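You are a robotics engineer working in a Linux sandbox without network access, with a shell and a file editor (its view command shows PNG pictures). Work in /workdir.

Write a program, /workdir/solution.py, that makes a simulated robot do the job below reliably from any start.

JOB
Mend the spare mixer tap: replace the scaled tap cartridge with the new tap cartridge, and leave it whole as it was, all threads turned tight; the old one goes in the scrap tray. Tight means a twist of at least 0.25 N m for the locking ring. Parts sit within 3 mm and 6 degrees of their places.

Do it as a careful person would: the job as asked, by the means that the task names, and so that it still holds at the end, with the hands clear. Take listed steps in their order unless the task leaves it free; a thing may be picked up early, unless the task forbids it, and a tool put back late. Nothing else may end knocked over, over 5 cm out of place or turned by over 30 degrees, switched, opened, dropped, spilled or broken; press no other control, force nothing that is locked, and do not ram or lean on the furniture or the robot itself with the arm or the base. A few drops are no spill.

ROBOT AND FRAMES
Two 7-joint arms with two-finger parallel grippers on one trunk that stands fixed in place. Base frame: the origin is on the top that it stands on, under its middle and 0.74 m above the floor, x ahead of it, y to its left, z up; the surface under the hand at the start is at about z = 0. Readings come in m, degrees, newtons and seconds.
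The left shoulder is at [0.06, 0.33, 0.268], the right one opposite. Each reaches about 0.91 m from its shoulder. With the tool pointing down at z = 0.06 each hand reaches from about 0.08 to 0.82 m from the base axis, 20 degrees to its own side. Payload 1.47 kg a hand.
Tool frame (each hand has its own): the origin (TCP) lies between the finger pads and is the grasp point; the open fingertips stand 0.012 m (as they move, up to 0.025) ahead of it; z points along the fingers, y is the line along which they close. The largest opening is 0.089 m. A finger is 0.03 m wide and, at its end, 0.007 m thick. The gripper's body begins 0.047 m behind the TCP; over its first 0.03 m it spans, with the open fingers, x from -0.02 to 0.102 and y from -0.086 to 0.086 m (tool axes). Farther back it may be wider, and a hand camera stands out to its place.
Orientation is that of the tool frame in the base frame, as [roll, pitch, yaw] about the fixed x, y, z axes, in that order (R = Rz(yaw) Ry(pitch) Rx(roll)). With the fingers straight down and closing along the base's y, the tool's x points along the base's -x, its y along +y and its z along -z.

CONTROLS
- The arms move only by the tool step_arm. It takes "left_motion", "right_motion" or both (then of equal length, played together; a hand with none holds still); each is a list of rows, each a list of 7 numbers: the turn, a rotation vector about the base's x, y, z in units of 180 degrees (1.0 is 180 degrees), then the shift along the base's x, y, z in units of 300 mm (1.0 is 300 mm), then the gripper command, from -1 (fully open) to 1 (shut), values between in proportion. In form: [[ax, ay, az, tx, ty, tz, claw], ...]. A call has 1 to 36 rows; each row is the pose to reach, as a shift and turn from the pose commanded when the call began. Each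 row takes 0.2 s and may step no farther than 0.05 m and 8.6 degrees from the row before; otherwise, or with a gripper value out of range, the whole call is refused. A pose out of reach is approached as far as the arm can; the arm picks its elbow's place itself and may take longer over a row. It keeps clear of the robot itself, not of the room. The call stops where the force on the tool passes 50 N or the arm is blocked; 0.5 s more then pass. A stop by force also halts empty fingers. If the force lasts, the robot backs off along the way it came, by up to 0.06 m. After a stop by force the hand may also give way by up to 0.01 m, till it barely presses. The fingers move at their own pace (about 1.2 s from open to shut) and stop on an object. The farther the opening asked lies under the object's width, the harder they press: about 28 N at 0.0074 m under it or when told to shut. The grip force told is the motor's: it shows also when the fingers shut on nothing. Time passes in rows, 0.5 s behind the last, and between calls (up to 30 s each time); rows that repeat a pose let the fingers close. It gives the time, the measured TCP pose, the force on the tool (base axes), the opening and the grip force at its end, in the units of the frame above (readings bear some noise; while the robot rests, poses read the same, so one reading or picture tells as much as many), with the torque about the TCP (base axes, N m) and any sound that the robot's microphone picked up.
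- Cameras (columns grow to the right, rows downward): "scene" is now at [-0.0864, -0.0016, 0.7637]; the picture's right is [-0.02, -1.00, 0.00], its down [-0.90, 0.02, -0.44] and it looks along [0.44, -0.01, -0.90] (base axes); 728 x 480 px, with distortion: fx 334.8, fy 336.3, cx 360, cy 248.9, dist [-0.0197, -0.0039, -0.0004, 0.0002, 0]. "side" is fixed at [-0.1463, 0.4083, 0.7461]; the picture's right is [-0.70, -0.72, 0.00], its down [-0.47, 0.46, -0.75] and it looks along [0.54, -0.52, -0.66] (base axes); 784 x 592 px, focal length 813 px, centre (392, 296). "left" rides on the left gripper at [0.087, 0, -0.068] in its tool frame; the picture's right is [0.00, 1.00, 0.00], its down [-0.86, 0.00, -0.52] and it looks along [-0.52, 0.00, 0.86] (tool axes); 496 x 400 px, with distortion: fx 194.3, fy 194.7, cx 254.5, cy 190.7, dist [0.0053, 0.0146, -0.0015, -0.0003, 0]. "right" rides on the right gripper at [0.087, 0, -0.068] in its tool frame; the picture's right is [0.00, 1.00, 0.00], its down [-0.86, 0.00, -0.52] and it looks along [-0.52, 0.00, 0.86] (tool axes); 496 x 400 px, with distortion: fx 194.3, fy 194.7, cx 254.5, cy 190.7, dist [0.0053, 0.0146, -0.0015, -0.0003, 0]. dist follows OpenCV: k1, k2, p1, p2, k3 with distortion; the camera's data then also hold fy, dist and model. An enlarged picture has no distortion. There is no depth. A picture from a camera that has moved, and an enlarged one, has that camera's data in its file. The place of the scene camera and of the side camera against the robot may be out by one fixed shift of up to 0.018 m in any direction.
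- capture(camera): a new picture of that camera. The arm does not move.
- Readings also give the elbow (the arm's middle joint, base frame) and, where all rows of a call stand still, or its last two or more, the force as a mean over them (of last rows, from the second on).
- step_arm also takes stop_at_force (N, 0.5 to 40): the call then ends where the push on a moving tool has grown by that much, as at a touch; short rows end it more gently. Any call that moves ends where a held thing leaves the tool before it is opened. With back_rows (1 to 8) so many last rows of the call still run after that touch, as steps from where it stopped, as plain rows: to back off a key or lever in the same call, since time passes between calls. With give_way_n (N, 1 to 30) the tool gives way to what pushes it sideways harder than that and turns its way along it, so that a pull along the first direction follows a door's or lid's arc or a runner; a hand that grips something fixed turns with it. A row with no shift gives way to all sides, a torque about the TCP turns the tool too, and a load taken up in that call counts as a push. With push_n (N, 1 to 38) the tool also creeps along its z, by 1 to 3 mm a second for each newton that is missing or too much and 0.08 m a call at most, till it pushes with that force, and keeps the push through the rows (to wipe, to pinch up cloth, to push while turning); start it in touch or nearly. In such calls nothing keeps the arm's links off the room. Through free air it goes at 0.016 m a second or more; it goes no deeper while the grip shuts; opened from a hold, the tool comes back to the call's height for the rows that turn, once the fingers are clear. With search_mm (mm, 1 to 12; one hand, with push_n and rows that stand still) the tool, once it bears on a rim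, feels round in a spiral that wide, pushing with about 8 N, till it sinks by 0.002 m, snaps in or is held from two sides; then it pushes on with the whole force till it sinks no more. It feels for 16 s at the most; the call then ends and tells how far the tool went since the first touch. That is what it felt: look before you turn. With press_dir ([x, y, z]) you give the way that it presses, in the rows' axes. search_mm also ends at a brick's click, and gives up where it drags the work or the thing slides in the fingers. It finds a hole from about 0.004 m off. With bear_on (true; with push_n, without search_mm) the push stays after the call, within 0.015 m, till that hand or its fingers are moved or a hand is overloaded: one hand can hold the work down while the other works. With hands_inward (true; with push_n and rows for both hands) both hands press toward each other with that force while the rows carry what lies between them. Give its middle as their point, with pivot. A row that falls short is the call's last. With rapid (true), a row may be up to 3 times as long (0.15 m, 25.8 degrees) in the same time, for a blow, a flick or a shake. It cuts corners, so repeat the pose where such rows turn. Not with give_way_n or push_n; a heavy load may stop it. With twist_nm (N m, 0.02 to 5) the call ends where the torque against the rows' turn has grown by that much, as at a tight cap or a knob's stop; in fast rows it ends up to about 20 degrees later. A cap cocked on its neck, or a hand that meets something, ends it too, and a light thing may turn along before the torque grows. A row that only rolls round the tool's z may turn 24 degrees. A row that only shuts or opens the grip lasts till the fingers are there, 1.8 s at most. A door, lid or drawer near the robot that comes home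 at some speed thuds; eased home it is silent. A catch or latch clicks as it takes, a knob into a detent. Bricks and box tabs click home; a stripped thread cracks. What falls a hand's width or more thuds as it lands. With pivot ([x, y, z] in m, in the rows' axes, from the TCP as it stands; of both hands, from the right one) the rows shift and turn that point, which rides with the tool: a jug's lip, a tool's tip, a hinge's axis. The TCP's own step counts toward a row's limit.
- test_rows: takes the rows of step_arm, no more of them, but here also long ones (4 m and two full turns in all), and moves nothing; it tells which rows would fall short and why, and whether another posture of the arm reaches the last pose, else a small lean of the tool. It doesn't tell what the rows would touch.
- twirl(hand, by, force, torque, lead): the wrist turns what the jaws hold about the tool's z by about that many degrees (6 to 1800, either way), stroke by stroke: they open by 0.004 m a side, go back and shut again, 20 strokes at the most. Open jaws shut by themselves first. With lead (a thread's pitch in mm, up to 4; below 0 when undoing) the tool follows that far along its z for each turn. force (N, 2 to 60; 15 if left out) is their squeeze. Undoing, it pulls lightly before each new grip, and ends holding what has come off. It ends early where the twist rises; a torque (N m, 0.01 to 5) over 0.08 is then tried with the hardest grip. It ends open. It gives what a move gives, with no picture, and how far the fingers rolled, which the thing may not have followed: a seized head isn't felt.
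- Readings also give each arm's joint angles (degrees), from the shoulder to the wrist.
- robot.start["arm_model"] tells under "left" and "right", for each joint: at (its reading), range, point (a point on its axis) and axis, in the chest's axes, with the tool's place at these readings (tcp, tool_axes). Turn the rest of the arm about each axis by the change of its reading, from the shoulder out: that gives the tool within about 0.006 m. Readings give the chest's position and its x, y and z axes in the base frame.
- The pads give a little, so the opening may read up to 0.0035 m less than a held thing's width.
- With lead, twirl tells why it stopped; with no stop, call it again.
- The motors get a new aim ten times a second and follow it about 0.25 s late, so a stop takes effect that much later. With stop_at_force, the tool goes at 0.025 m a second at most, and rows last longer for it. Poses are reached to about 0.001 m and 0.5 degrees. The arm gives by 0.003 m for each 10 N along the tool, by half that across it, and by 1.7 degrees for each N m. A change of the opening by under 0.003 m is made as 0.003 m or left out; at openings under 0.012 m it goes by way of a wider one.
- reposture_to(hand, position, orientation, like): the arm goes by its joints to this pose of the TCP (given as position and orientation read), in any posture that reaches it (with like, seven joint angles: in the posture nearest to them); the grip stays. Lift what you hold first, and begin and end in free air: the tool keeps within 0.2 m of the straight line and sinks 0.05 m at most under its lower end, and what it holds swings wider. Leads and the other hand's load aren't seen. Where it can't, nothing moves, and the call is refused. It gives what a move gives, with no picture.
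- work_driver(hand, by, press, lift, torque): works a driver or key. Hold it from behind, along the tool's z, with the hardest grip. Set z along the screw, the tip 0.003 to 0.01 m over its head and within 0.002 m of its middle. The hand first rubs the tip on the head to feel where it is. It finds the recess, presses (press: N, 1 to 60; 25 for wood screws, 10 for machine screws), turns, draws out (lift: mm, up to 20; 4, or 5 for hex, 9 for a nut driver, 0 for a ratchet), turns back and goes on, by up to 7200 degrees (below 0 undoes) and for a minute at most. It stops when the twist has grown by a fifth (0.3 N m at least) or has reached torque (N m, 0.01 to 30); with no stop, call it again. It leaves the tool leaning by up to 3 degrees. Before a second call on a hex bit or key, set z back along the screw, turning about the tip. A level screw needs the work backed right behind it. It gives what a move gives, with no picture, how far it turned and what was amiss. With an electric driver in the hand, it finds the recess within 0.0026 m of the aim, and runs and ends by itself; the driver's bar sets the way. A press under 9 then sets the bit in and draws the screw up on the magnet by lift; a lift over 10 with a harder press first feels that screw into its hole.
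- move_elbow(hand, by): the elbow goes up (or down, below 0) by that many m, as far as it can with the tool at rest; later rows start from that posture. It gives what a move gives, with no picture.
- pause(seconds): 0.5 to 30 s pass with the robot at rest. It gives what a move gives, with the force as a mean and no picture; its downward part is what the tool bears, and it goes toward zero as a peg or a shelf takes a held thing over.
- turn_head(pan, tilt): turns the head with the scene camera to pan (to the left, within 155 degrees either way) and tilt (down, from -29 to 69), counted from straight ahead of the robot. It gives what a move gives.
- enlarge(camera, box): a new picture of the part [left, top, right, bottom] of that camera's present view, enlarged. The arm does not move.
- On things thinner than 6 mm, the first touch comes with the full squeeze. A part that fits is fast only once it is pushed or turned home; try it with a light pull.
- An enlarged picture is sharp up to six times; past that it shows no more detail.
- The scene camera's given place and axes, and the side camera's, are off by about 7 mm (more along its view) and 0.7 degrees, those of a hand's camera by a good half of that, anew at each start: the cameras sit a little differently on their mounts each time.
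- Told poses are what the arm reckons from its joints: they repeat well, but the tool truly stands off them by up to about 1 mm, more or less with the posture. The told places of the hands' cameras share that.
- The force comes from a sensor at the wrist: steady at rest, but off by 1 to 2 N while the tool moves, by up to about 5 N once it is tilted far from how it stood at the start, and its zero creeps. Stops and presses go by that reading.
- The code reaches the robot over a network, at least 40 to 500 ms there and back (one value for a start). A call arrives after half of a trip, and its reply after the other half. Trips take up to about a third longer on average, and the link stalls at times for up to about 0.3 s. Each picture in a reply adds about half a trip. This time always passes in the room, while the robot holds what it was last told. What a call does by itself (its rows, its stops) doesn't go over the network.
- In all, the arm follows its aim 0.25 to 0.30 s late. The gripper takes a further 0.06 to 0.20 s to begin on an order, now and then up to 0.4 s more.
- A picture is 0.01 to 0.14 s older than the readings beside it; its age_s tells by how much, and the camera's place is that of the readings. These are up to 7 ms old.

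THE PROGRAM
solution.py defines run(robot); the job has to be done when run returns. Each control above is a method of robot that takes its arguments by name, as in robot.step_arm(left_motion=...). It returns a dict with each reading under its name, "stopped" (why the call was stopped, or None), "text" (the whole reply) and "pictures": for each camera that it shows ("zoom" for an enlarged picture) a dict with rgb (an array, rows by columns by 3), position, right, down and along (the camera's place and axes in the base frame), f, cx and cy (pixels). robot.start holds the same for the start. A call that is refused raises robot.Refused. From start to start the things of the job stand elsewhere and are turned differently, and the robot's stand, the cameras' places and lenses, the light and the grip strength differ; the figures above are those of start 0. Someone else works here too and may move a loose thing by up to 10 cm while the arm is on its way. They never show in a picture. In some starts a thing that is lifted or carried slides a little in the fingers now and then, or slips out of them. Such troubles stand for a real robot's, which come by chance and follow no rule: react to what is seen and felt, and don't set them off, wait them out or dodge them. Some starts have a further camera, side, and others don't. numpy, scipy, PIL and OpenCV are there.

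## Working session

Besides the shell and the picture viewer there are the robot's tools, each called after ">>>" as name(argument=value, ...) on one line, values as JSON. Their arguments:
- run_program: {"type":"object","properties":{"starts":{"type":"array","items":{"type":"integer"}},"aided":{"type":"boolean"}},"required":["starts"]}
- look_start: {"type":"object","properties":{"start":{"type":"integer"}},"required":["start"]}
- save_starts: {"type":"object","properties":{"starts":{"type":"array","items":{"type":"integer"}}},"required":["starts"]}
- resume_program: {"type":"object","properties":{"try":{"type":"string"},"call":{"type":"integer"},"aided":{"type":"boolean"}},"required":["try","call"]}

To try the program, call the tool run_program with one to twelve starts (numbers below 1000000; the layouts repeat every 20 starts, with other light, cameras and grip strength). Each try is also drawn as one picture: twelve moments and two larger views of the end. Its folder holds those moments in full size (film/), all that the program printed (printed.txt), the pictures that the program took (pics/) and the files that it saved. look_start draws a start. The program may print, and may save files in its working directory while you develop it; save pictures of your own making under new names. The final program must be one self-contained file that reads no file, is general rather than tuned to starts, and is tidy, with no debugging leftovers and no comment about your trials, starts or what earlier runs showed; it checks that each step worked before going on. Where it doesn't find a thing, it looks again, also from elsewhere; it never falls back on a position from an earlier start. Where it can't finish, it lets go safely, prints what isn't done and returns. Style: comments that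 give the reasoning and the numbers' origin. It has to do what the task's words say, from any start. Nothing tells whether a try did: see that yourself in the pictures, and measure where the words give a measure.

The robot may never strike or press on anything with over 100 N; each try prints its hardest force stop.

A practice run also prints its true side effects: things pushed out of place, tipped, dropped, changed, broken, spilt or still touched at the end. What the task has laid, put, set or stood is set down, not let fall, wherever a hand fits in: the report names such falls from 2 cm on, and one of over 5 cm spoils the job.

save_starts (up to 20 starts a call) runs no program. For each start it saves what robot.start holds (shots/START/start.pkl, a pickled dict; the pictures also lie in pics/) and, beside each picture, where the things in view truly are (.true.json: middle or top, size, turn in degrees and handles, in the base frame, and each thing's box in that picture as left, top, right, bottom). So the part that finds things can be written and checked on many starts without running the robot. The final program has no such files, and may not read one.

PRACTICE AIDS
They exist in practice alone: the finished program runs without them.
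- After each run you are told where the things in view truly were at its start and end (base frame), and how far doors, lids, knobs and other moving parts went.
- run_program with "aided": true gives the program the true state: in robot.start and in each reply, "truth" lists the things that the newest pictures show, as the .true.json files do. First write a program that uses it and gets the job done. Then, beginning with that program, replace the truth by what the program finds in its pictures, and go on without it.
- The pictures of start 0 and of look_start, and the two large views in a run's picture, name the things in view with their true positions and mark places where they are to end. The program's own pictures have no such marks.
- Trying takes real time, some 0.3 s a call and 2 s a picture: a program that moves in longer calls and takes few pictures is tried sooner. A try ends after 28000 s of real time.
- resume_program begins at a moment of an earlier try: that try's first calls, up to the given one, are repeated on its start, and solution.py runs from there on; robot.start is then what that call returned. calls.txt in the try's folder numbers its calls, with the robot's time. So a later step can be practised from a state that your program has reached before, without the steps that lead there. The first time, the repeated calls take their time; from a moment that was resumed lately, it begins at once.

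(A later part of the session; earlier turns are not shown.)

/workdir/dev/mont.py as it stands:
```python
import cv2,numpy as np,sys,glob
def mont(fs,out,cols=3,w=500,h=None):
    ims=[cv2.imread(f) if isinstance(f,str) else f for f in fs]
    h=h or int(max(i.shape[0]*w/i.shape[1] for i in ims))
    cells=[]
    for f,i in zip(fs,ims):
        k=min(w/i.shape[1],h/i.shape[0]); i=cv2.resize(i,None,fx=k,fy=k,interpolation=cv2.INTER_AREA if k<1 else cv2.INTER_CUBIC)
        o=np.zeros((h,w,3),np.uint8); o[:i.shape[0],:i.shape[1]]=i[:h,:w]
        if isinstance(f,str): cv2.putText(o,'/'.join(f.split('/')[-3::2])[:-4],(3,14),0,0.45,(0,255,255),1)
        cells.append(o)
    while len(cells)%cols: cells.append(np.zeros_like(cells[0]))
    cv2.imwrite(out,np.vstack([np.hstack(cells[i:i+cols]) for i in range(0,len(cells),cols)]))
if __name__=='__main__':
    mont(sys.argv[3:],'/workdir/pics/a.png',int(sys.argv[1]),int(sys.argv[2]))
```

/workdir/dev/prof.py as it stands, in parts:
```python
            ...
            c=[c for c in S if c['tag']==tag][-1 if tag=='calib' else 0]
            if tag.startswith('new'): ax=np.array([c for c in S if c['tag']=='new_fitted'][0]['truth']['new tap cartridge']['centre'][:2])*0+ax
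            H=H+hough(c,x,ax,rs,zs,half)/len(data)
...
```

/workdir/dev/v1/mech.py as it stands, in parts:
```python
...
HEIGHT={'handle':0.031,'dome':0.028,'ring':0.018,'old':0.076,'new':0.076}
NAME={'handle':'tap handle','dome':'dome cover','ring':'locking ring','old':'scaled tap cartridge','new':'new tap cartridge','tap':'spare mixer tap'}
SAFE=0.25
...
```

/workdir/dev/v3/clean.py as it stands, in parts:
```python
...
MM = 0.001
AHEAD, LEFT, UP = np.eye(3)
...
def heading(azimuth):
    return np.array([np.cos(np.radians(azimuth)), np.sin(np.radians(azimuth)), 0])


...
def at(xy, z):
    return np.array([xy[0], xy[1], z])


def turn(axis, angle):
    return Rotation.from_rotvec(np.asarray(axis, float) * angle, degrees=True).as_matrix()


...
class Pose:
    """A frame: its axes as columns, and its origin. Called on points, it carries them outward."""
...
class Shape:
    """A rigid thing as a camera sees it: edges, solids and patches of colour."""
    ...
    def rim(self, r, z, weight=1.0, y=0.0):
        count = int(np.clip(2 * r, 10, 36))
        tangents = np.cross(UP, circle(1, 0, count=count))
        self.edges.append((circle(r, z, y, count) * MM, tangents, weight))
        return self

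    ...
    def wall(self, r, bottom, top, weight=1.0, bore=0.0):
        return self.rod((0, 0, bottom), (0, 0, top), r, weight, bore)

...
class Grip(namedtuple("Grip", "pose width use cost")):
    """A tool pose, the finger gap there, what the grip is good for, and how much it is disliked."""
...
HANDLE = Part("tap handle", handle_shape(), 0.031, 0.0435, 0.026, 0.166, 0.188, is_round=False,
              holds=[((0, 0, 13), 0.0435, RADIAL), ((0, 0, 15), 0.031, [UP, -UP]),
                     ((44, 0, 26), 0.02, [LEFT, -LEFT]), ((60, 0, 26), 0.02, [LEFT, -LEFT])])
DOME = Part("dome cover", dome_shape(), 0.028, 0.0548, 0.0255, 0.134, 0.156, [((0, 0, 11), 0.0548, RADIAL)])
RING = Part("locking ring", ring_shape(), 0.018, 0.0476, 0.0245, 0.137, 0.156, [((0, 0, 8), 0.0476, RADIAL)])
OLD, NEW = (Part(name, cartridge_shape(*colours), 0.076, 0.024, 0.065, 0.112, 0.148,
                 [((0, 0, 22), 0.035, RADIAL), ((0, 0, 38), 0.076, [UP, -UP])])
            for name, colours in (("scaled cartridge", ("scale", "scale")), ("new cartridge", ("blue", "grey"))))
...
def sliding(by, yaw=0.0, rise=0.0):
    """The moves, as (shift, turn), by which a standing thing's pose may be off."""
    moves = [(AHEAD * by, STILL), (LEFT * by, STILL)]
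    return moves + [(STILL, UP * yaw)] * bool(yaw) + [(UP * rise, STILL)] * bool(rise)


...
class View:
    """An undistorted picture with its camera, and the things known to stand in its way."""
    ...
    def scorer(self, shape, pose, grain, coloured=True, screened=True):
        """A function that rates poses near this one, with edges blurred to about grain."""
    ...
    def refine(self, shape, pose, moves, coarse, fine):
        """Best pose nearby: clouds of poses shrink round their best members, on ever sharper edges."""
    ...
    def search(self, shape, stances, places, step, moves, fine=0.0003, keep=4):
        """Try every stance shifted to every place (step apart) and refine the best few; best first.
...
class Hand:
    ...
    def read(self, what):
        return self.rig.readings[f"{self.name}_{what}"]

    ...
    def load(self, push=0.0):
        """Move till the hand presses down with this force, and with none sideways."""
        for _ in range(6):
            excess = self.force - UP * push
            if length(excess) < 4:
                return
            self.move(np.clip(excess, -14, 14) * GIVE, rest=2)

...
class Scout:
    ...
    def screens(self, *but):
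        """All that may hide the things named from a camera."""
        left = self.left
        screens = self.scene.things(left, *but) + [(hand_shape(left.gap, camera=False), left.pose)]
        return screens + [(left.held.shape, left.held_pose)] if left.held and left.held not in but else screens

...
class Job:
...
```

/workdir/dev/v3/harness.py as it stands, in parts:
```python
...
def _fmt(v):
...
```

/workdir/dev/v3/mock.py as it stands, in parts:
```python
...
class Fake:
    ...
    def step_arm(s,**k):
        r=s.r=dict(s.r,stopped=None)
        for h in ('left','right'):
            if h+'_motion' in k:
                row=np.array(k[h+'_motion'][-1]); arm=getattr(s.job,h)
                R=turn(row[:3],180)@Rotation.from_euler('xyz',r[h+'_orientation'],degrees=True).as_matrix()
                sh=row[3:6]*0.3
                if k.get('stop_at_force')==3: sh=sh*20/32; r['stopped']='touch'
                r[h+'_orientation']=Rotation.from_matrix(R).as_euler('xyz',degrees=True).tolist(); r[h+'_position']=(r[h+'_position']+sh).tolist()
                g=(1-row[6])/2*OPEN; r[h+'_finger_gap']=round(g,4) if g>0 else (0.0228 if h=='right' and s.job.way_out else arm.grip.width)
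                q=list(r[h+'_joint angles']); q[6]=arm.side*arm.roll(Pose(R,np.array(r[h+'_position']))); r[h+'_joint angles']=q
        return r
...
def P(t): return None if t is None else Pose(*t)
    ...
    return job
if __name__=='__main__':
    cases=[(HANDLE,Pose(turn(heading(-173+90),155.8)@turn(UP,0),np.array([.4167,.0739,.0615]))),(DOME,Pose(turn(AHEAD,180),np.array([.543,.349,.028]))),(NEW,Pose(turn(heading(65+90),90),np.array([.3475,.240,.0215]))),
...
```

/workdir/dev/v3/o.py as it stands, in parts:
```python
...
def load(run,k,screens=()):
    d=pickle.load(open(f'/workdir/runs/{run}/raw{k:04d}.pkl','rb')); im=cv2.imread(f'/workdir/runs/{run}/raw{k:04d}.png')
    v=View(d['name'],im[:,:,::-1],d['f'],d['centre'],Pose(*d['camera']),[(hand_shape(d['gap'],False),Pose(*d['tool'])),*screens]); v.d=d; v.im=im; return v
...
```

View /workdir/pics/a.png

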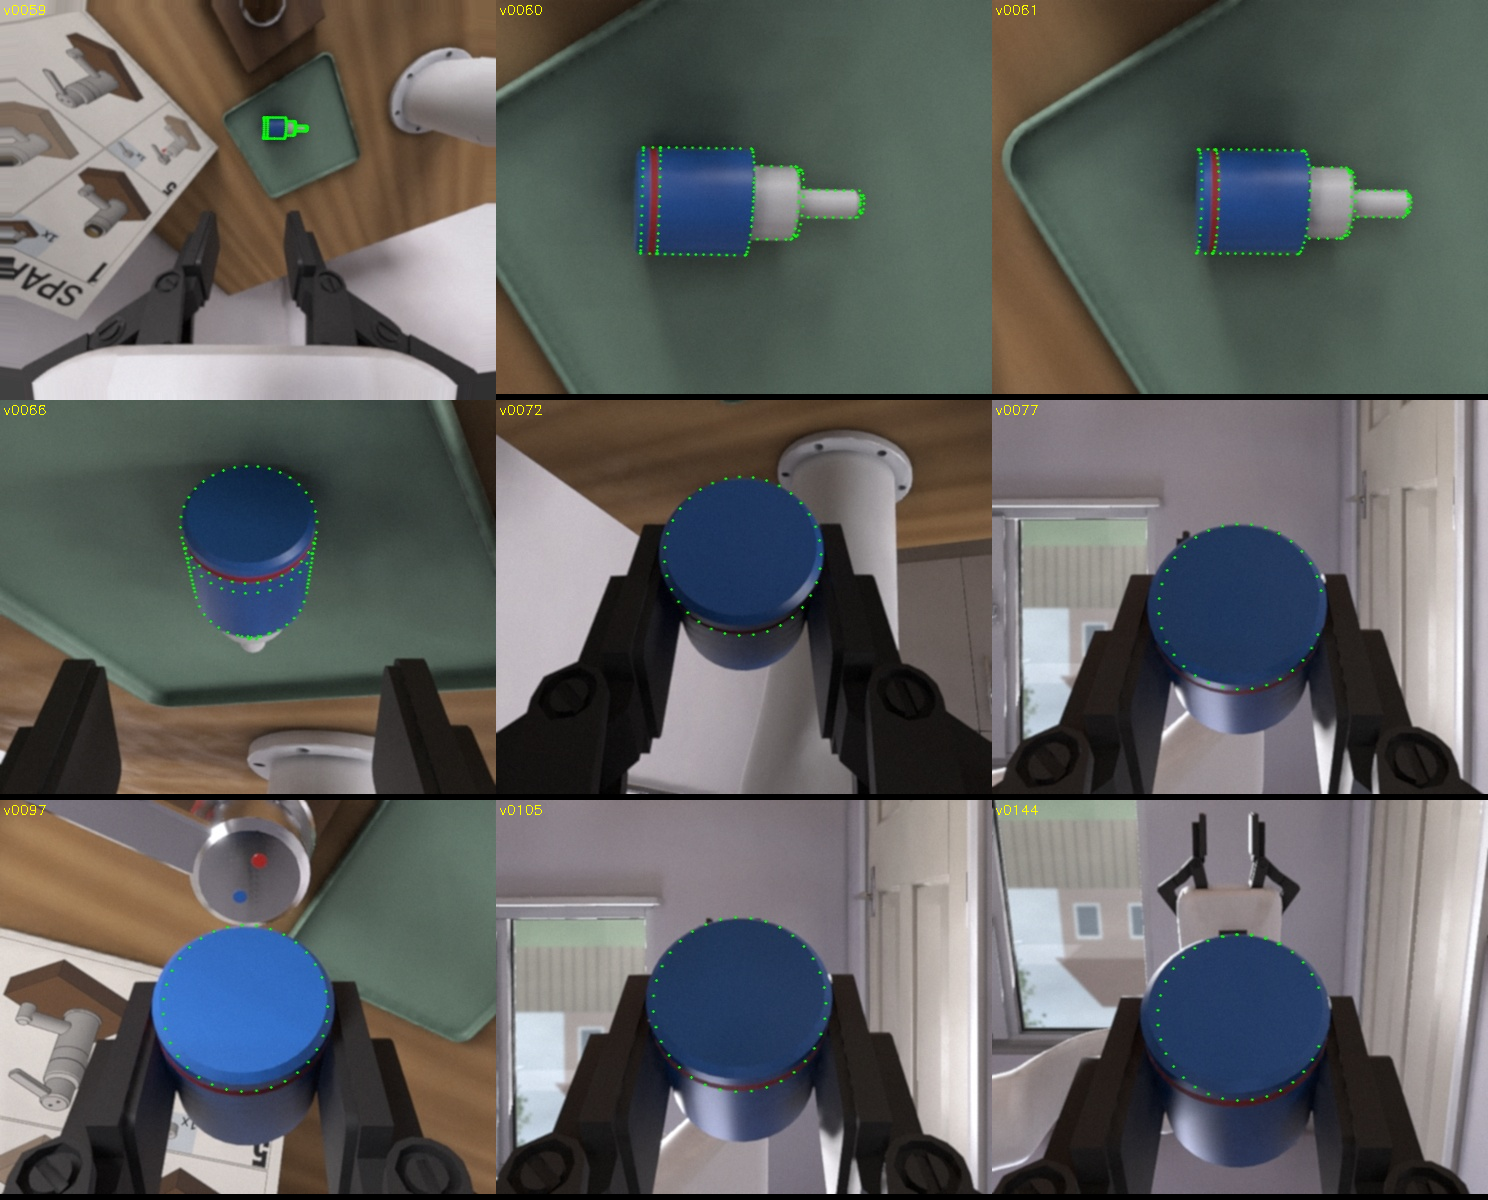

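```bash
cd /workdir/runs; grep -vE '^\s*\. ' 025_start3/log.txt | grep -E 'DROP|FOUND|RESULT|!!|examine|choose|-> <|#' | cut -c1-170 | head -120
```

```text
    46 l.choose([412],Room,0.065)
      -> <(312.2,370.2,69.0|15.0,180.0) w=24 use=0 c=0.00>
DROP new cartridge from 0.143
    # 57 step_arm ['heard: thud']
    !! 58 Mishap: the new cartridge left the fingers | at (311.4,367.8,212.2|16.4,160.9) gap 0.0
    66 examine(new cartridge,[0.289, 0.418, 0.021])
      -> <(304.8,383.2,22.7|-155.0,90.8) s=0.76>
    ->  FOUND new cartridge (304.8,383.2,22.7|-155.0,90.8)
    67 l.choose([68],Room,0.065)
      -> <(289.4,416.1,36.2|-65.5,134.2) w=35 use=1 c=1.74>
    77 l.choose([10236],Room)
      -> <(427.0,402.4,36.5|59.9,135.1) w=35 use=1 c=0.27>
    # 83 step_arm ["stopped in row 12 (left hand): the force on the tool changed by as much as was asked; the commanded pose now lies on the row's line, as far along as t
    87 l.choose([399],Room,0.065)
      -> <(419.3,388.8,65.0|90.0,180.0) w=24 use=0 c=0.00>
  97 l.choose([10236],Room)
    -> <(400.3,379.5,64.8|-0.1,179.7) w=24 use=0 c=0.26>
  # 101 step_arm ["stopped in row 12 (left hand): the force on the tool changed by as much as was asked; the commanded pose now lies on the row's line, as far along as t"
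RESULT ok new cartridge
  115 l.choose([6],Room)
    -> <(317.5,180.3,192.0|98.1,180.0) w=44 use=0 c=0.00>
  # 130 step_arm ['heard: pop']
DROP tap handle from 0.052
# 133 step_arm ['heard: thud']
    146 examine_tap(tap handle)
      -> <(307.6,165.6,163.1|72.3,4.9) s=0.20>
    151 examine(tap handle,[0.394, 0.26, 0.022])
      -> <(380.6,281.6,24.1|-102.9,66.4) s=0.45>
    152 examine(tap handle,[0.431, 0.202, 0.016])
      -> <(480.2,205.0,32.3|-117.6,126.0) s=0.45>
    153 examine(tap handle,[0.242, 0.159, 0.016])
      -> <(207.7,165.2,35.9|-32.5,141.0) s=0.62>
    ->  FOUND tap handle (207.7,165.2,35.9|-32.5,141.0)
    164 l.choose([111],Room,0.065)
      -> <(216.6,164.9,32.9|175.3,165.7) w=44 use=2 c=2.24>
    173 l.choose([96],Room)
      -> <(350.0,0.0,370.0|90.0,135.0) w=44 use=2 c=1.37>
    181 r.choose([24],Room,0.1)
      -> <(331.1,-28.5,423.5|-11.5,94.1) w=20 use=1 c=1.35>
    196 r.choose([8316],Room)
      -> <(469.3,-202.3,40.7|119.7,179.9) w=20 use=1 c=0.46>
    # 203 step_arm ["stopped in row 13 (right hand): the force on the tool changed by as much as was asked; the commanded pose now lies on the row's line, as far along as
    207 l.choose([141],Room,0.065)
      -> <(440.0,-150.0,26.0|-75.0,180.0) w=44 use=0 c=0.03>
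  218 l.choose([8316],Room)
    -> <(470.1,440.4,26.1|15.2,179.9) w=44 use=0 c=0.34>
  # 223 step_arm ["stopped in row 12 (left hand): the force on the tool changed by as much as was asked; the commanded pose now lies on the row's line, as far along as t"
RESULT ok tap handle
  238 l.choose([24],Room)
    -> <(316.1,180.3,159.5|99.6,180.0) w=55 use=0 c=0.00>
  # 254 step_arm ['heard: pop']
DROP dome cover from 0.136
# 256 step_arm ['heard: thud']
    269 examine_tap(dome cover)
      -> <(316.7,179.6,140.2|155.8,9.1) s=0.86>
    ->  FOUND dome cover fitted
  270 l.choose([24],Room)
    -> <(316.1,180.4,159.5|-128.0,180.0) w=55 use=0 c=0.00>
    !! 274 Mishap: the dome cover is not on the tap | at (316.0,180.0,250.0|-128.0,179.8) gap 0.0726
    283 examine_tap(dome cover)
      -> <(316.7,179.7,140.1|155.8,8.4) s=0.87>
    ->  FOUND dome cover fitted
  284 l.choose([24],Room)
    -> <(316.0,180.3,159.5|-128.1,180.0) w=55 use=0 c=0.00>
    !! 288 Mishap: the dome cover is not on the tap | at (316.6,180.8,249.5|-128.1,179.6) gap 0.0726
    297 examine_tap(dome cover)
      -> <(316.7,179.6,140.3|-92.8,7.7) s=0.86>
    ->  FOUND dome cover fitted
  298 l.choose([24],Room)
    -> <(316.1,180.5,159.5|-128.3,180.0) w=55 use=0 c=0.00>
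  312 l.choose([5844],Room)
    -> <(410.7,509.7,26.1|-15.1,179.6) w=55 use=0 c=0.38>
  # 316 step_arm ["stopped in row 11 (left hand): the force on the tool changed by as much as was asked; the commanded pose now lies on the row's line, as far along as t"
RESULT ok dome cover
  320 l.choose([<(316.2,180.4,161.5|-150.3,180.0) w=48 use=0 c=0.07>],Room)
    -> <(316.2,180.4,161.5|-150.3,180.0) w=48 use=0 c=0.07>
DROP locking ring from 0.130
# 365 step_arm ['heard: thud, thud']
    380 examine_tap(locking ring)
      -> <(311.8,173.4,149.8|-101.6,17.8) s=0.26>
    385 examine(locking ring,[0.361, 0.189, 0.06])
      -> <(368.9,215.7,48.1|103.2,71.8) s=0.42>
    386 examine(locking ring,[0.381, 0.223, 0.024])
      -> <(394.8,224.2,28.4|-90.1,114.1) s=0.61>
    ->  FOUND locking ring (394.8,224.2,28.4|-90.1,114.1)
    397 l.choose([21],Room,0.065)
    399 r.choose([21],Room,0.065)
    !! 399 Mishap: the locking ring lies where no hand can grip it | at (329.6,450.1,359.7|-86.2,179.4) gap 0.0654
    408 examine_tap(locking ring)
      -> <(311.0,173.4,150.6|-106.0,16.7) s=0.25>
    413 examine(locking ring,[0.381, 0.219, 0.024])
      -> <(394.7,222.5,30.5|-88.2,112.8) s=0.67>
    ->  FOUND locking ring (394.7,222.5,30.5|-88.2,112.8)
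    414 l.choose([32],Room,0.065)
    416 r.choose([32],Room,0.065)
    !! 416 Mishap: the locking ring lies where no hand can grip it | at (330.7,449.1,360.8|-85.9,179.8) gap 0.0654
    425 examine_tap(locking ring)
      -> <(319.3,177.2,130.2|-115.8,36.0) s=0.27>
    430 examine(locking ring,[0.381, 0.216, 0.024])
      -> <(395.0,222.8,29.0|-88.7,113.0) s=0.69>
    ->  FOUND locking ring (395.0,222.8,29.0|-88.7,113.0)
    431 l.choose([24],Room,0.065)
    433 r.choose([24],Room,0.065)
    !! 433 Mishap: the locking ring lies where no hand can grip it | at (330.6,449.6,359.0|-86.3,179.8) gap 0.0654
    442 examine_tap(locking ring)
      -> <(311.6,173.3,150.2|-102.5,17.5) s=0.25>
    447 examine(locking ring,[0.381, 0.215, 0.024])
      -> <(394.8,223.0,29.0|-83.5,112.8) s=0.64>
    ->  FOUND locking ring (394.8,223.0,29.0|-83.5,112.8)
    448 l.choose([23],Room,0.065)
    450 r.choose([23],Room,0.065)
    !! 450 Mishap: the locking ring lies where no hand can grip it | at (329.6,450.3,359.5|-85.9,179.9) gap 0.0654
    459 examine_tap(locking ring)
      -> <(318.5,179.4,133.2|-8.7,20.5) s=0.24>
    464 examine(locking ring,[0.381, 0.22, 0.024])
      -> <(374.2,208.1,19.3|95.0,85.7) s=0.56>
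    ->  FOUND locking ring (374.2,208.1,19.3|95.0,85.7)
    465 l.choose([],Room,0.065)
    467 r.choose([],Room,0.065)
    !! 467 Mishap: the locking ring lies where no hand can grip it | at (329.8,451.0,359.7|-86.0,179.6) gap 0.0654
```

```bash
cd /workdir/runs/025_start3; python3 /workdir/dev/mont.py 3 496 v0150.jpg v0152.jpg v0154.jpg v0270.jpg v0274.jpg v0302.jpg v0385.jpg v0387.jpg v0465.jpg; grep -vE '^\s*\. ' log.txt | sed -n '/DROP tap handle/,/FOUND/p' | cut -c1-160; python3 - <<'E'
import pickle
for k,n in ((154,'handle'),(270,'dome'),(274,'dome'),(302,'dome'),(387,'ring'),(465,'ring')):
    d=pickle.load(open(f'raw{k:04d}.pkl','rb')); print(k,[t for m,t in d['truth'].items() if n in m])
E
```

```text
DROP tap handle from 0.052
# 133 step_arm ['heard: thud']
134 regroup(tap handle)
  135 l.get_clear()
    135 l.let_go()
  137 find_part(tap handle,[0.31, 0.184, 0.251])
    137 find_tap()
      137 seek(tap,[Shape,Shape],[9],[0.317, 0.18, 0.0],0.25,0.006)
        ~ v0142 search <(316.8,179.1,0.0|-82.1,0.0) s=0.53> 2nd 0.19 3.8s
        ~ v0142 search <(309.2,169.1,0.0|-80.0,0.0) s=0.19> 2nd 0.11 4.8s
        ~ v0143 refine <(316.6,179.4,0.0|-82.3,0.0) s=0.57>
        -> (316.6,179.4,0.0|-82.3,0.0)
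      ->  (316.6,179.4,0.0|-82.3,0.0)
    146 examine_tap(tap handle)
      146 measure_tap()
        ~ v0147 search <(316.1,180.3,0.0|-82.3,0.0) s=0.52> 2nd 0.18 0.6s
        -> View (316.1,180.3,0.0|-82.3,0.0)
      ~ v0147 search <(307.6,165.6,163.1|72.3,4.9) s=0.20> 2nd 0.19 8.6s
      -> <(307.6,165.6,163.1|72.3,4.9) s=0.20>
    ~ v0151 search <(377.3,229.8,21.9|87.0,90.0) s=0.45> 2nd 0.36 5.1s
    151 examine(tap handle,[0.394, 0.26, 0.022])
      ~ v0152 search <(380.6,281.6,24.1|-102.9,66.4) s=0.45> 2nd 0.45 20.8s
      -> <(380.6,281.6,24.1|-102.9,66.4) s=0.45>
    152 examine(tap handle,[0.431, 0.202, 0.016])
      ~ v0153 search <(480.2,205.0,32.3|-117.6,126.0) s=0.45> 2nd 0.43 20.4s
      -> <(480.2,205.0,32.3|-117.6,126.0) s=0.45>
    153 examine(tap handle,[0.242, 0.159, 0.016])
      ~ v0154 search <(207.7,165.2,35.9|-32.5,141.0) s=0.62> 2nd 0.47 19.8s
      -> <(207.7,165.2,35.9|-32.5,141.0) s=0.62>
    ->  FOUND tap handle (207.7,165.2,35.9|-32.5,141.0)
154 [{'name': 'tap handle', 'centre': [0.241, 0.153, 0.041], 'size': [0.111, 0.044, 0.031], 'yaw': -33.0, 'tilt': 141, 'foot_top_z': [-0.008, 0.09]}]
270 [{'name': 'dome cover', 'centre': [0.316, 0.182, 0.155], 'size': [0.055, 0.055, 0.028], 'yaw': -82.0, 'tilt': 9, 'foot_top_z': [0.135, 0.174]}]
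274 [{'name': 'dome cover', 'centre': [0.316, 0.182, 0.155], 'size': [0.055, 0.055, 0.028], 'yaw': -82.0, 'tilt': 9, 'foot_top_z': [0.135, 0.174]}]
302 [{'name': 'dome cover', 'centre': [0.316, 0.182, 0.154], 'size': [0.055, 0.055, 0.028], 'yaw': -82.0, 'tilt': 8, 'foot_top_z': [0.135, 0.173]}]
387 [{'name': 'locking ring', 'centre': [0.387, 0.223, 0.025], 'size': [0.048, 0.048, 0.018], 'yaw': -127.0, 'tilt': 113, 'foot_top_z': [-0.008, 0.058]}]
465 [{'name': 'locking ring', 'centre': [0.387, 0.223, 0.025], 'size': [0.048, 0.048, 0.018], 'yaw': -127.0, 'tilt': 113, 'foot_top_z': [-0.008, 0.058]}][ WARN:0@0.012] global loadsave.cpp:275 findDecoder imread_('v0150.jpg'): can't open/read file: check file path/integrity
Traceback (most recent call last):
  File "/workdir/dev/mont.py", line 14, in <module>
    mont(sys.argv[3:],'/workdir/pics/a.png',int(sys.argv[1]),int(sys.argv[2]))
    ~~~~^^^^^^^^^^^^^^^^^^^^^^^^^^^^^^^^^^^^^^^^^^^^^^^^^^^^^^^^^^^^^^^^^^^^^^
  File "/workdir/dev/mont.py", line 4, in mont
    h=h or int(max(i.shape[0]*w/i.shape[1] for i in ims))
               ~~~^^^^^^^^^^^^^^^^^^^^^^^^^^^^^^^^^^^^^^
  File "/workdir/dev/mont.py", line 4, in <genexpr>
    h=h or int(max(i.shape[0]*w/i.shape[1] for i in ims))
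                   ^^^^^^^
AttributeError: 'NoneType' object has no attribute 'shape'
```

View /workdir/pics/a.png

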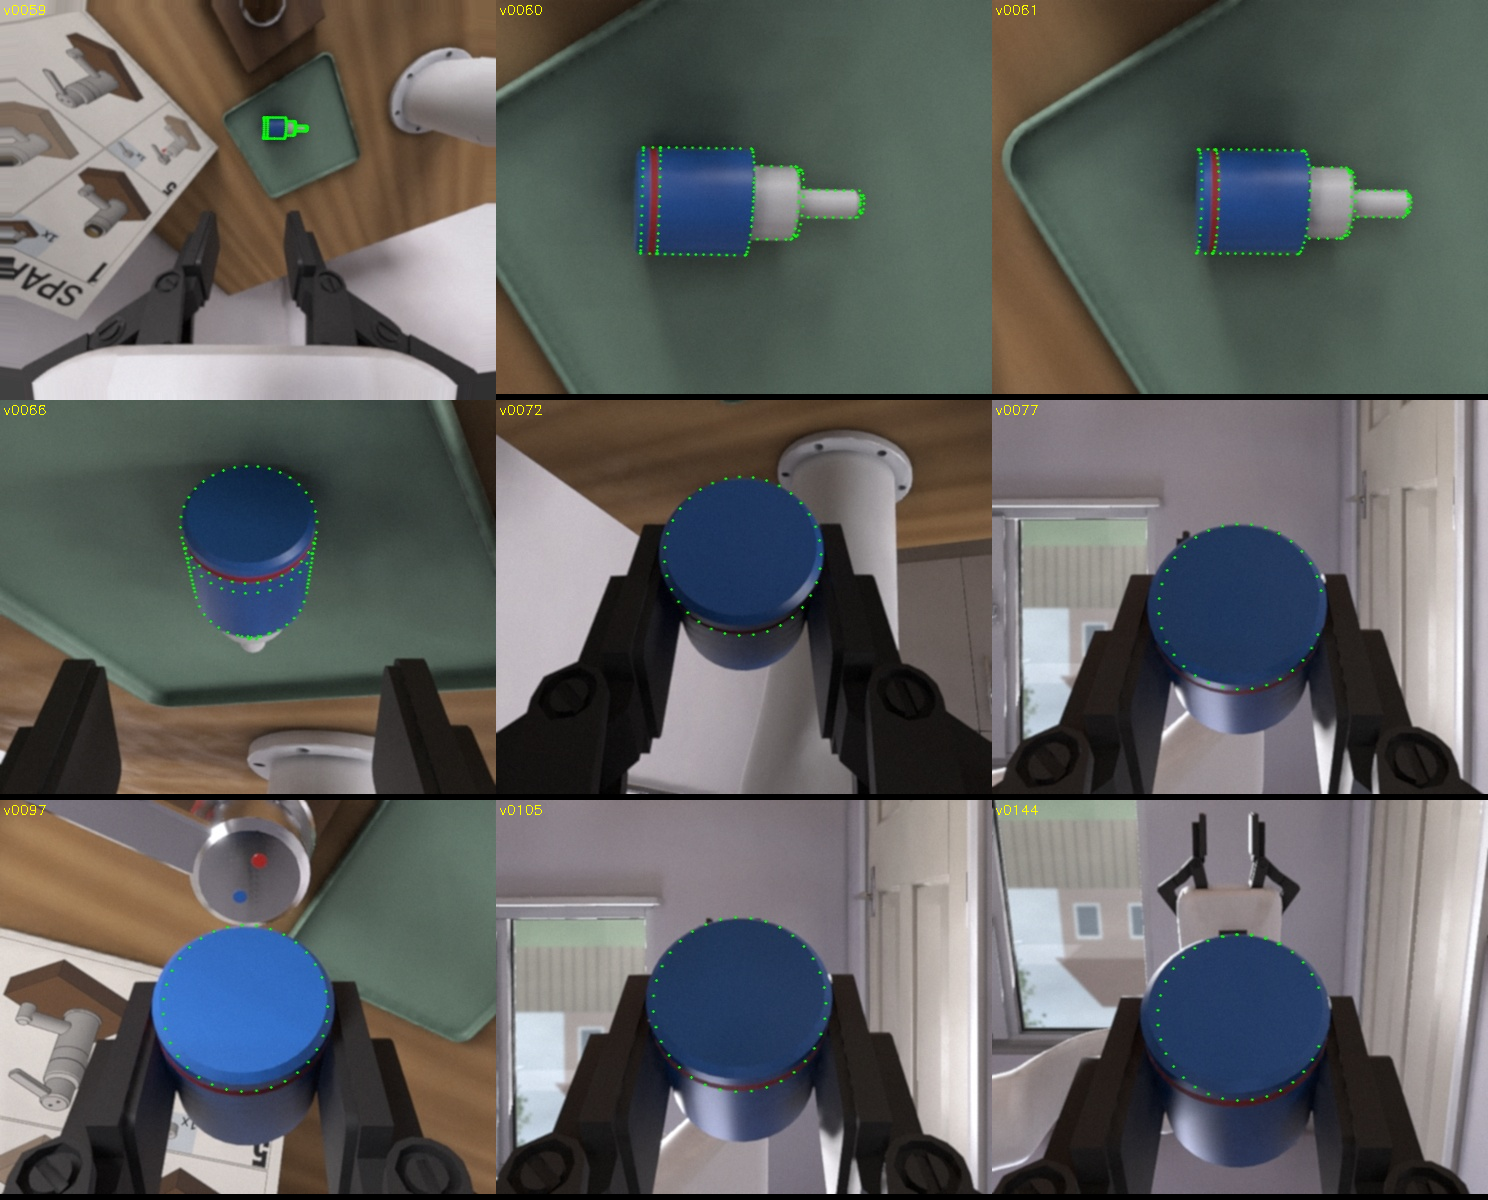

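```bash
cd /workdir/runs/025_start3; python3 /workdir/dev/mont.py 3 420 v0151.jpg v0152.jpg v0154.jpg v0270.jpg v0274.jpg v0302.jpg v0385.jpg v0387.jpg v0465.jpg
```

```text
(no output)
```

View /workdir/pics/a.png

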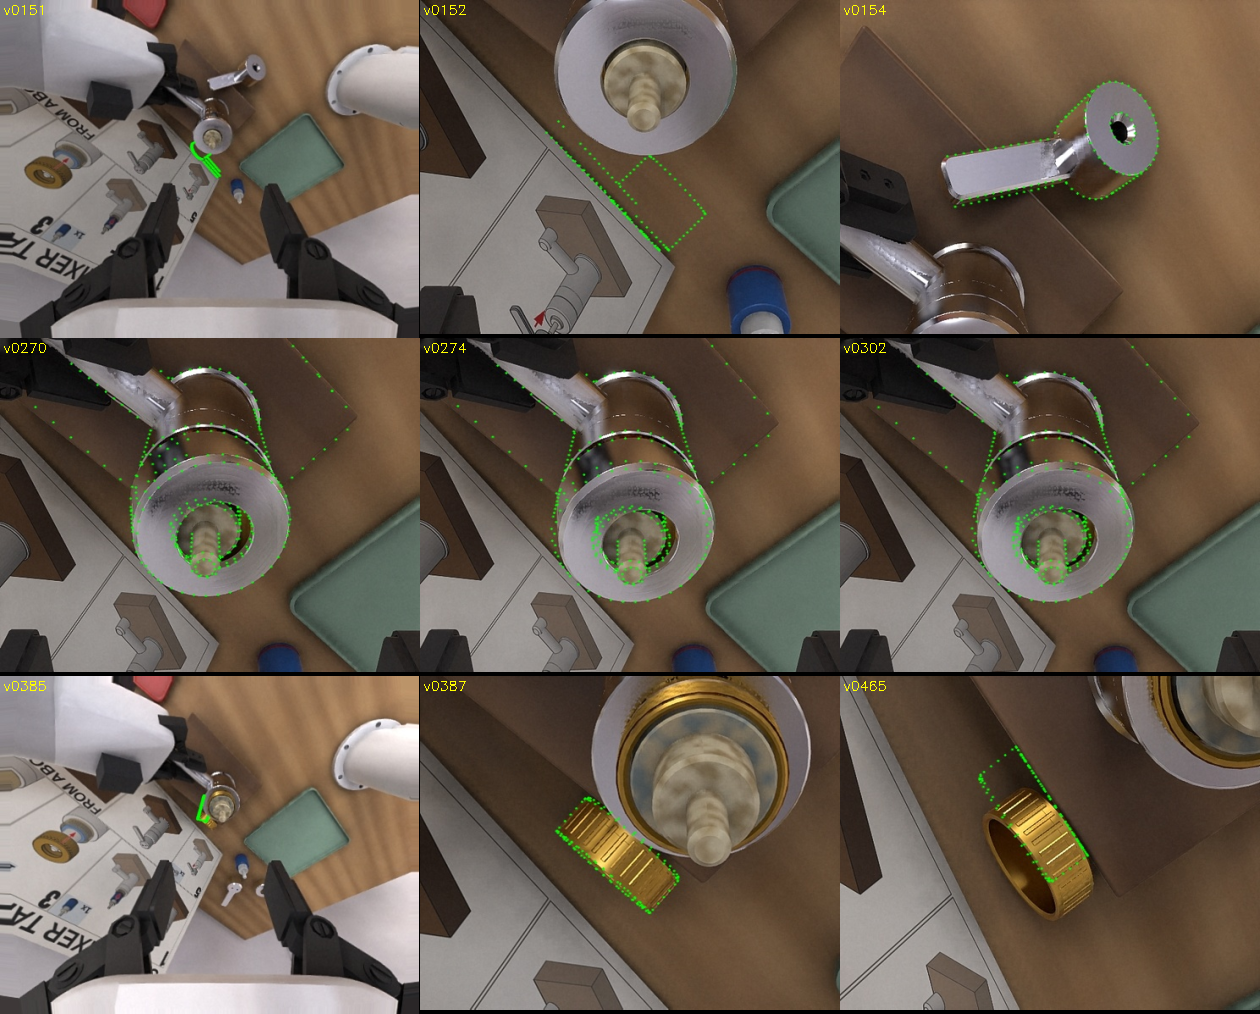

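```bash
cd /workdir/runs/025_start3; grep -vE '^\s*\. ' log.txt | sed -n '/DROP scaled/,$p' | cut -c1-150 | head -70
```

```text
DROP scaled cartridge from 0.043
  !! 539 Mishap: the scaled cartridge left the fingers | at (316.6,179.5,260.8|99.9,179.9) gap 0.0
539 regroup(scaled cartridge)
  540 l.get_clear()
    540 l.let_go()
  542 find_part(scaled cartridge,[0.316, 0.18, 0.261])
    542 find_tap()
      542 seek(tap,[Shape,Shape],[9],[0.316, 0.18, 0.0],0.25,0.006)
        ~ v0547 search <(320.0,181.8,0.0|-87.1,0.0) s=0.15> 2nd 0.12 1.0s
        ~ v0547 search <(320.5,187.1,0.0|-76.5,0.0) s=0.27> 2nd 0.14 1.8s
        ~ v0548 refine <(320.4,187.5,0.0|-76.6,0.0) s=0.28>
        -> (320.4,187.5,0.0|-76.6,0.0)
      ->  (320.4,187.5,0.0|-76.6,0.0)
    551 examine_tap(scaled cartridge)
      551 measure_tap()
        ~ v0552 search <(315.9,180.3,0.0|-76.6,0.0) s=0.48> 2nd 0.16 0.3s
        -> View (315.9,180.3,0.0|-76.6,0.0)
      ~ v0552 search <(316.3,179.9,133.4|-49.3,0.9) s=0.68> 2nd 0.35 1.3s
      -> <(316.3,179.9,133.4|-49.3,0.9) s=0.68>
    ->  FOUND scaled cartridge fitted
552 scrap(scaled cartridge)
  552 hold_tap()
  552 grip_on_tap(scaled cartridge)
    552 l.choose([24],Room)
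      -> <(315.9,180.3,177.0|-121.6,180.0) w=24 use=0 c=0.00>
    555 measure_on_tap(scaled cartridge)
      555 measure_tap()
        ~ v0556 search <(316.0,180.5,0.0|-76.6,0.0) s=0.43> 2nd 0.13 0.2s
        -> View (316.0,180.5,0.0|-76.6,0.0)
      ~ v0556 search <(316.0,180.5,132.0|-76.6,0.0) s=0.51> 2nd 0.21 0.2s
      -> (316.0,180.5,132.0|-76.6,0.0)
    557 l.close_on(scaled cartridge,(316.0,180.5,132.0|-76.6,0.0),<(316.0,180.5,197.0|-121.6,180.0) w=24 use=0 c=0.00>)
    -> 0.02004
  560 pull(scaled cartridge)
  573 let_tap_go()
  588 measure_tray(Shape)
    ~ v0589 search <(233.2,-104.1,0.0|103.0,0.0) s=0.88> 2nd 0.00 0.1s
    ->  (233.2,-104.1,0.0|103.0,0.0)
  589 set_down(left,[169],[169])
    589 measure_in_hand()
      ~ v0590 search <(237.0,-103.2,186.2|66.9,1.0) s=0.65> 2nd 0.00 0.3s
      -> (236.9,-103.1,186.2|66.9,1.0)
    590 l.choose([2028],Room)
      -> <(233.0,-103.9,68.2|-74.9,179.1) w=24 use=0 c=0.00>
    # 594 step_arm ["stopped in row 12 (left hand): the force on the tool changed by as much as was asked; the commanded pose now lies on the row's li
    594 measure_in_hand()
      ~ v0595 search <(232.8,-106.0,4.0|-30.2,0.5) s=0.69> 2nd 0.00 0.3s
      -> (232.9,-105.2,4.1|-30.2,0.4)
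    595 l.let_go()
    597 measure_loose(scaled cartridge)
      ~ v0598 search <(232.8,-106.0,4.0|-30.0,0.0) s=0.79> 2nd 0.14 0.2s
      -> (232.8,-106.0,4.0|-30.0,0.0)
  602 measure_tray(Shape)
    ~ v0603 search <(235.1,-103.5,0.0|103.2,0.0) s=0.84> 2nd 0.00 0.1s
    ->  (235.1,-103.5,0.0|103.2,0.0)
RESULT ok scaled cartridge
603 wind_up()
  603 l.get_clear()
  603 let_tap_go()
  605 r.get_clear()
END calls 605 cpu 271.799163791
```

```bash
cd /workdir/runs/025_start3; python3 - <<'E'
import cv2,numpy as np
a=cv2.imread('../025_start0/raw0061.png')[120:290,180:440]; b=cv2.imread('../025_start0/raw0066.png')[50:270,130:380]
cv2.imwrite('/tmp/a.png',a);cv2.imwrite('/tmp/b.png',b)
E
python3 /workdir/dev/mont.py 3 480 v0547.jpg v0548.jpg v0552.jpg /tmp/a.png /tmp/b.png raw0598.png
```

```text
(no output)
```

View /workdir/pics/a.png

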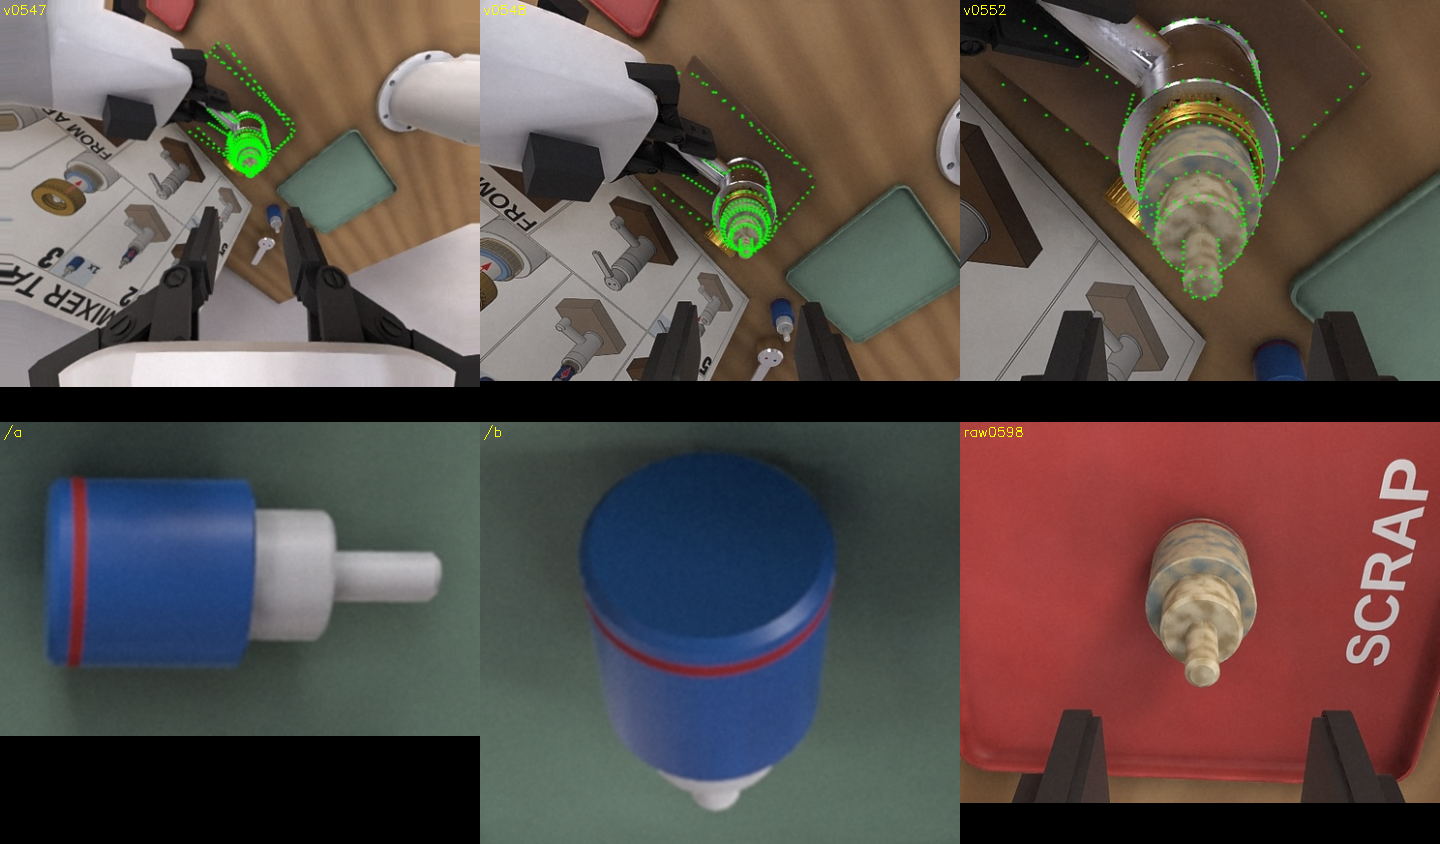

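```bash
cd /workdir/dev/v3; cat > replay.py <<'E'
# replay.py run [run...] [-m methods] [-k first last]: redo the measurements of a run on its saved views
import re,sys
exec(open('/workdir/dev/v3/mock.py').read().split("if __name__")[0])
G=globals(); NAMES={p.name:p for p in (HANDLE,DOME,RING,OLD,NEW)}
TN={HANDLE:'tap handle',DOME:'dome cover',RING:'locking ring',OLD:'scaled tap cartridge',NEW:'new tap cartridge'}
def restore(st,bench=None):
    rb=Fake(); _J.clear(); job=rb.job=Job(rb); sc=job.scene
    sc.tap=P(st['tap']); sc.fitted=[G[n] for n in st['fitted']]; sc.loose={G[n]:P(t) for n,t in st['loose'].items()}; sc.around={G[n]:P(t) for n,t in st['around'].items()}
    job.bench=st.get('bench'); job.way_out=[P(p) for p in st['way_out']]; job.scout.eyes.fix=P(st['fix'])
    for a,d in zip(sc.arms,st['arms']):
        rb.r[a.name+'_orientation']=Rotation.from_matrix(d['pose'][0]).as_euler('xyz',degrees=True).tolist(); rb.r[a.name+'_position']=list(d['pose'][1]); rb.r[a.name+'_finger_gap']=d['gap']; rb.r[a.name+'_joint angles']=d['q']
        a.asked_gap=d['asked']; a.held=G.get(d['held']); a.in_hand=P(d['in_hand']); a.grip=d['grip'] and Grip(P(d['grip'][0]),*d['grip'][1:])
    job.rig.readings=rb.r
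    return job
def saved(run,k,screens):
    d=pickle.load(open(f'/workdir/runs/{run}/raw{k:04d}.pkl','rb')); im=cv2.imread(f'/workdir/runs/{run}/raw{k:04d}.png')
    v=View(d['name'],im[:,:,::-1],d['f'],d['centre'],Pose(*d['camera']),list(screens)); v.k=k; v.im=im; v.d=d; return v
_best=[None]; _dr=_draw
def _draw(v,shape,m,tag): _best[0]=m; _dr(v,shape,m,tag)
if __name__=='__main__':
    a=sys.argv[1:]; M='measure_tap measure_on_tap measure_loose measure_in_hand examine examine_tap measure_spout'.split(); K=(0,9999)
    if '-k' in a: i=a.index('-k'); K=(int(a[i+1]),int(a[i+2])); a=a[:i]+a[i+3:]
    if '-m' in a: i=a.index('-m'); M=a[i+1].split(','); a=a[:i]+a[i+2:]
    for run in a:
        L=open(f'/workdir/runs/{run}/log.txt').read().split('\n')
        for i,l in enumerate(L):
            m=re.match(r'( *)(\d+) (\w+)\((.*)\)$',l)
            if not m or m[3] not in M or not K[0]<=int(m[2])<=K[1]: continue
            if m[3]=='measure_tap' and re.search('measure_on_tap|examine_tap',L[i-1]): continue
            sub=[]
            for x in L[i+1:]:
                if not x.startswith(m[1]+' '): break
                sub.append(x)
            vs=[x for x in sub if '~ v' in x]
            if not vs: continue
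            k=int(re.search(r'~ v(\d+)',vs[0])[1]); old=re.findall(r'<(.*?)>',vs[-1])[0]
            d=pickle.load(open(f'/workdir/runs/{run}/raw{k:04d}.pkl','rb')); job=restore(d['state']); s=job.scout
            for n in list(vars(s)):
                if n.startswith('measure'): delattr(s,n)
            s.zoom=lambda point,size,*but: saved(run,k,s.screens(*but)); job.left.hover=lambda *a: True
            part=NAMES.get(m[4].split(',')[0]); args=[part] if part else []
            if m[3]=='examine': args.append(np.array(eval(m[4].split(',',1)[1])))
            t=time.time(); part=part or (job.left.held if m[3]=='measure_in_hand' else None)
            try: r=getattr(s,m[3])(*args)
            except Mishap as e: r=None
            if isinstance(r,tuple) and not isinstance(r,Match): r=r[0]
            sc=r.score if isinstance(r,Match) else _best[0].score
            pose=r.pose if isinstance(r,Match) else r if isinstance(r,Pose) else None if part else job.scene.tap
            tr=d['truth'].get(TN.get(part)); err=''
            if tr and pose:
                c=np.array([33.5,0,15.5])*MM if part is HANDLE else UP*part.height/2
                err=f"err {np.round((pose(c)-tr['centre'])*1000,1).tolist()} tilt {pose.tilt-tr.get('tilt',0):.1f}"
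            print(run[-7:],k,m[3],part.name if part else '',f'| old {old} | new {_fmt(pose)} s={sc:.2f} | {err} {time.time()-t:.1f}s',flush=True)
E
cat > t.py <<'E'
exec(open('/workdir/dev/v3/replay.py').read().split("if __name__=='__main__':\n    a=")[0])
base=Shape().wall(17.5, 2, 37).wall(12, 36, 52.5).wall(10, 52, 54, 0).wall(4.5, 53, 74.4).rim(17.5, 37).rim(12, 37.5).rim(12, 52.5).rim(11, 54.2).rim(4.5, 74.5, 2).rim(3, 76)
for run,k,pose in (('025_start0',61,None),('025_start0',60,None),('025_start3',67,1)):
    v=saved(run,k,[]); t=v.d['truth']['new tap cartridge']; az=149 if not pose else 115
    R=turn(heading(az+90),90); p=Pose(R,np.array(t['centre'])-R[:,2]*0.038); p=Pose(R,at(p.pos,0.0215))
    m=v.refine(base,p,sliding(0.002,3),0.002,0.0002); print(_fmt(m),_fmt(p))
    for r in (17.5,16):
        print(r,[ (z,round(float(v.scorer(Shape().rim(r,z).rim(r,z).wall(r-.1,z-.1,30,0),m.pose,0.0001)(m.pose.rot,m.pose.pos[None])[0]),2)) for z in np.arange(-1.5,9,0.5).tolist()])
E
python3 t.py
```

```text
<(327.4,231.1,21.5|58.7,90.0) s=0.57> (326.6,231.4,21.5|59.0,90.0)
17.5 [(-1.5, 0.27), (-1.0, 0.39), (-0.5, 0.51), (0.0, 0.41), (0.5, 0.28), (1.0, 0.28), (1.5, 0.1), (2.0, -0.02), (2.5, 0.11), (3.0, 0.27), (3.5, 0.39), (4.0, 0.48), (4.5, 0.42), (5.0, 0.33), (5.5, 0.5), (6.0, 0.55), (6.5, 0.48), (7.0, 0.37), (7.5, 0.31), (8.0, 0.24), (8.5, 0.12)]
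16 [(-1.5, 0.33), (-1.0, 0.51), (-0.5, 0.65), (0.0, 0.58), (0.5, 0.4), (1.0, 0.37), (1.5, 0.22), (2.0, 0.07), (2.5, 0.16), (3.0, 0.29), (3.5, 0.41), (4.0, 0.53), (4.5, 0.53), (5.0, 0.37), (5.5, 0.48), (6.0, 0.55), (6.5, 0.5), (7.0, 0.46), (7.5, 0.41), (8.0, 0.32), (8.5, 0.2)]
<(327.4,231.1,21.5|58.7,90.0) s=0.56> (326.6,231.4,21.5|59.0,90.0)
17.5 [(-1.5, 0.26), (-1.0, 0.36), (-0.5, 0.5), (0.0, 0.43), (0.5, 0.31), (1.0, 0.3), (1.5, 0.12), (2.0, -0.02), (2.5, 0.09), (3.0, 0.27), (3.5, 0.38), (4.0, 0.47), (4.5, 0.42), (5.0, 0.32), (5.5, 0.48), (6.0, 0.54), (6.5, 0.47), (7.0, 0.36), (7.5, 0.29), (8.0, 0.24), (8.5, 0.14)]
16 [(-1.5, 0.3), (-1.0, 0.49), (-0.5, 0.66), (0.0, 0.58), (0.5, 0.41), (1.0, 0.37), (1.5, 0.21), (2.0, 0.07), (2.5, 0.13), (3.0, 0.28), (3.5, 0.4), (4.0, 0.51), (4.5, 0.52), (5.0, 0.36), (5.5, 0.46), (6.0, 0.54), (6.5, 0.49), (7.0, 0.45), (7.5, 0.39), (8.0, 0.32), (8.5, 0.22)]
<(304.7,383.6,21.5|25.0,90.0) s=0.79> (306.1,383.6,21.5|25.0,90.0)
17.5 [(-1.5, 0.11), (-1.0, 0.19), (-0.5, 0.12), (0.0, 0.29), (0.5, 0.35), (1.0, 0.42), (1.5, 0.21), (2.0, 0.15), (2.5, 0.16), (3.0, 0.34), (3.5, 0.46), (4.0, 0.27), (4.5, 0.01), (5.0, 0.01), (5.5, 0.25), (6.0, 0.44), (6.5, 0.31), (7.0, 0.04), (7.5, -0.02), (8.0, 0.03), (8.5, 0.06)]
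16 [(-1.5, 0.05), (-1.0, 0.32), (-0.5, 0.74), (0.0, 0.35), (0.5, 0.04), (1.0, 0.05), (1.5, 0.24), (2.0, 0.06), (2.5, 0.03), (3.0, 0.05), (3.5, 0.17), (4.0, 0.35), (4.5, 0.3), (5.0, 0.1), (5.5, 0.01), (6.0, 0.14), (6.5, 0.28), (7.0, 0.28), (7.5, 0.13), (8.0, 0.06), (8.5, 0.01)]
```

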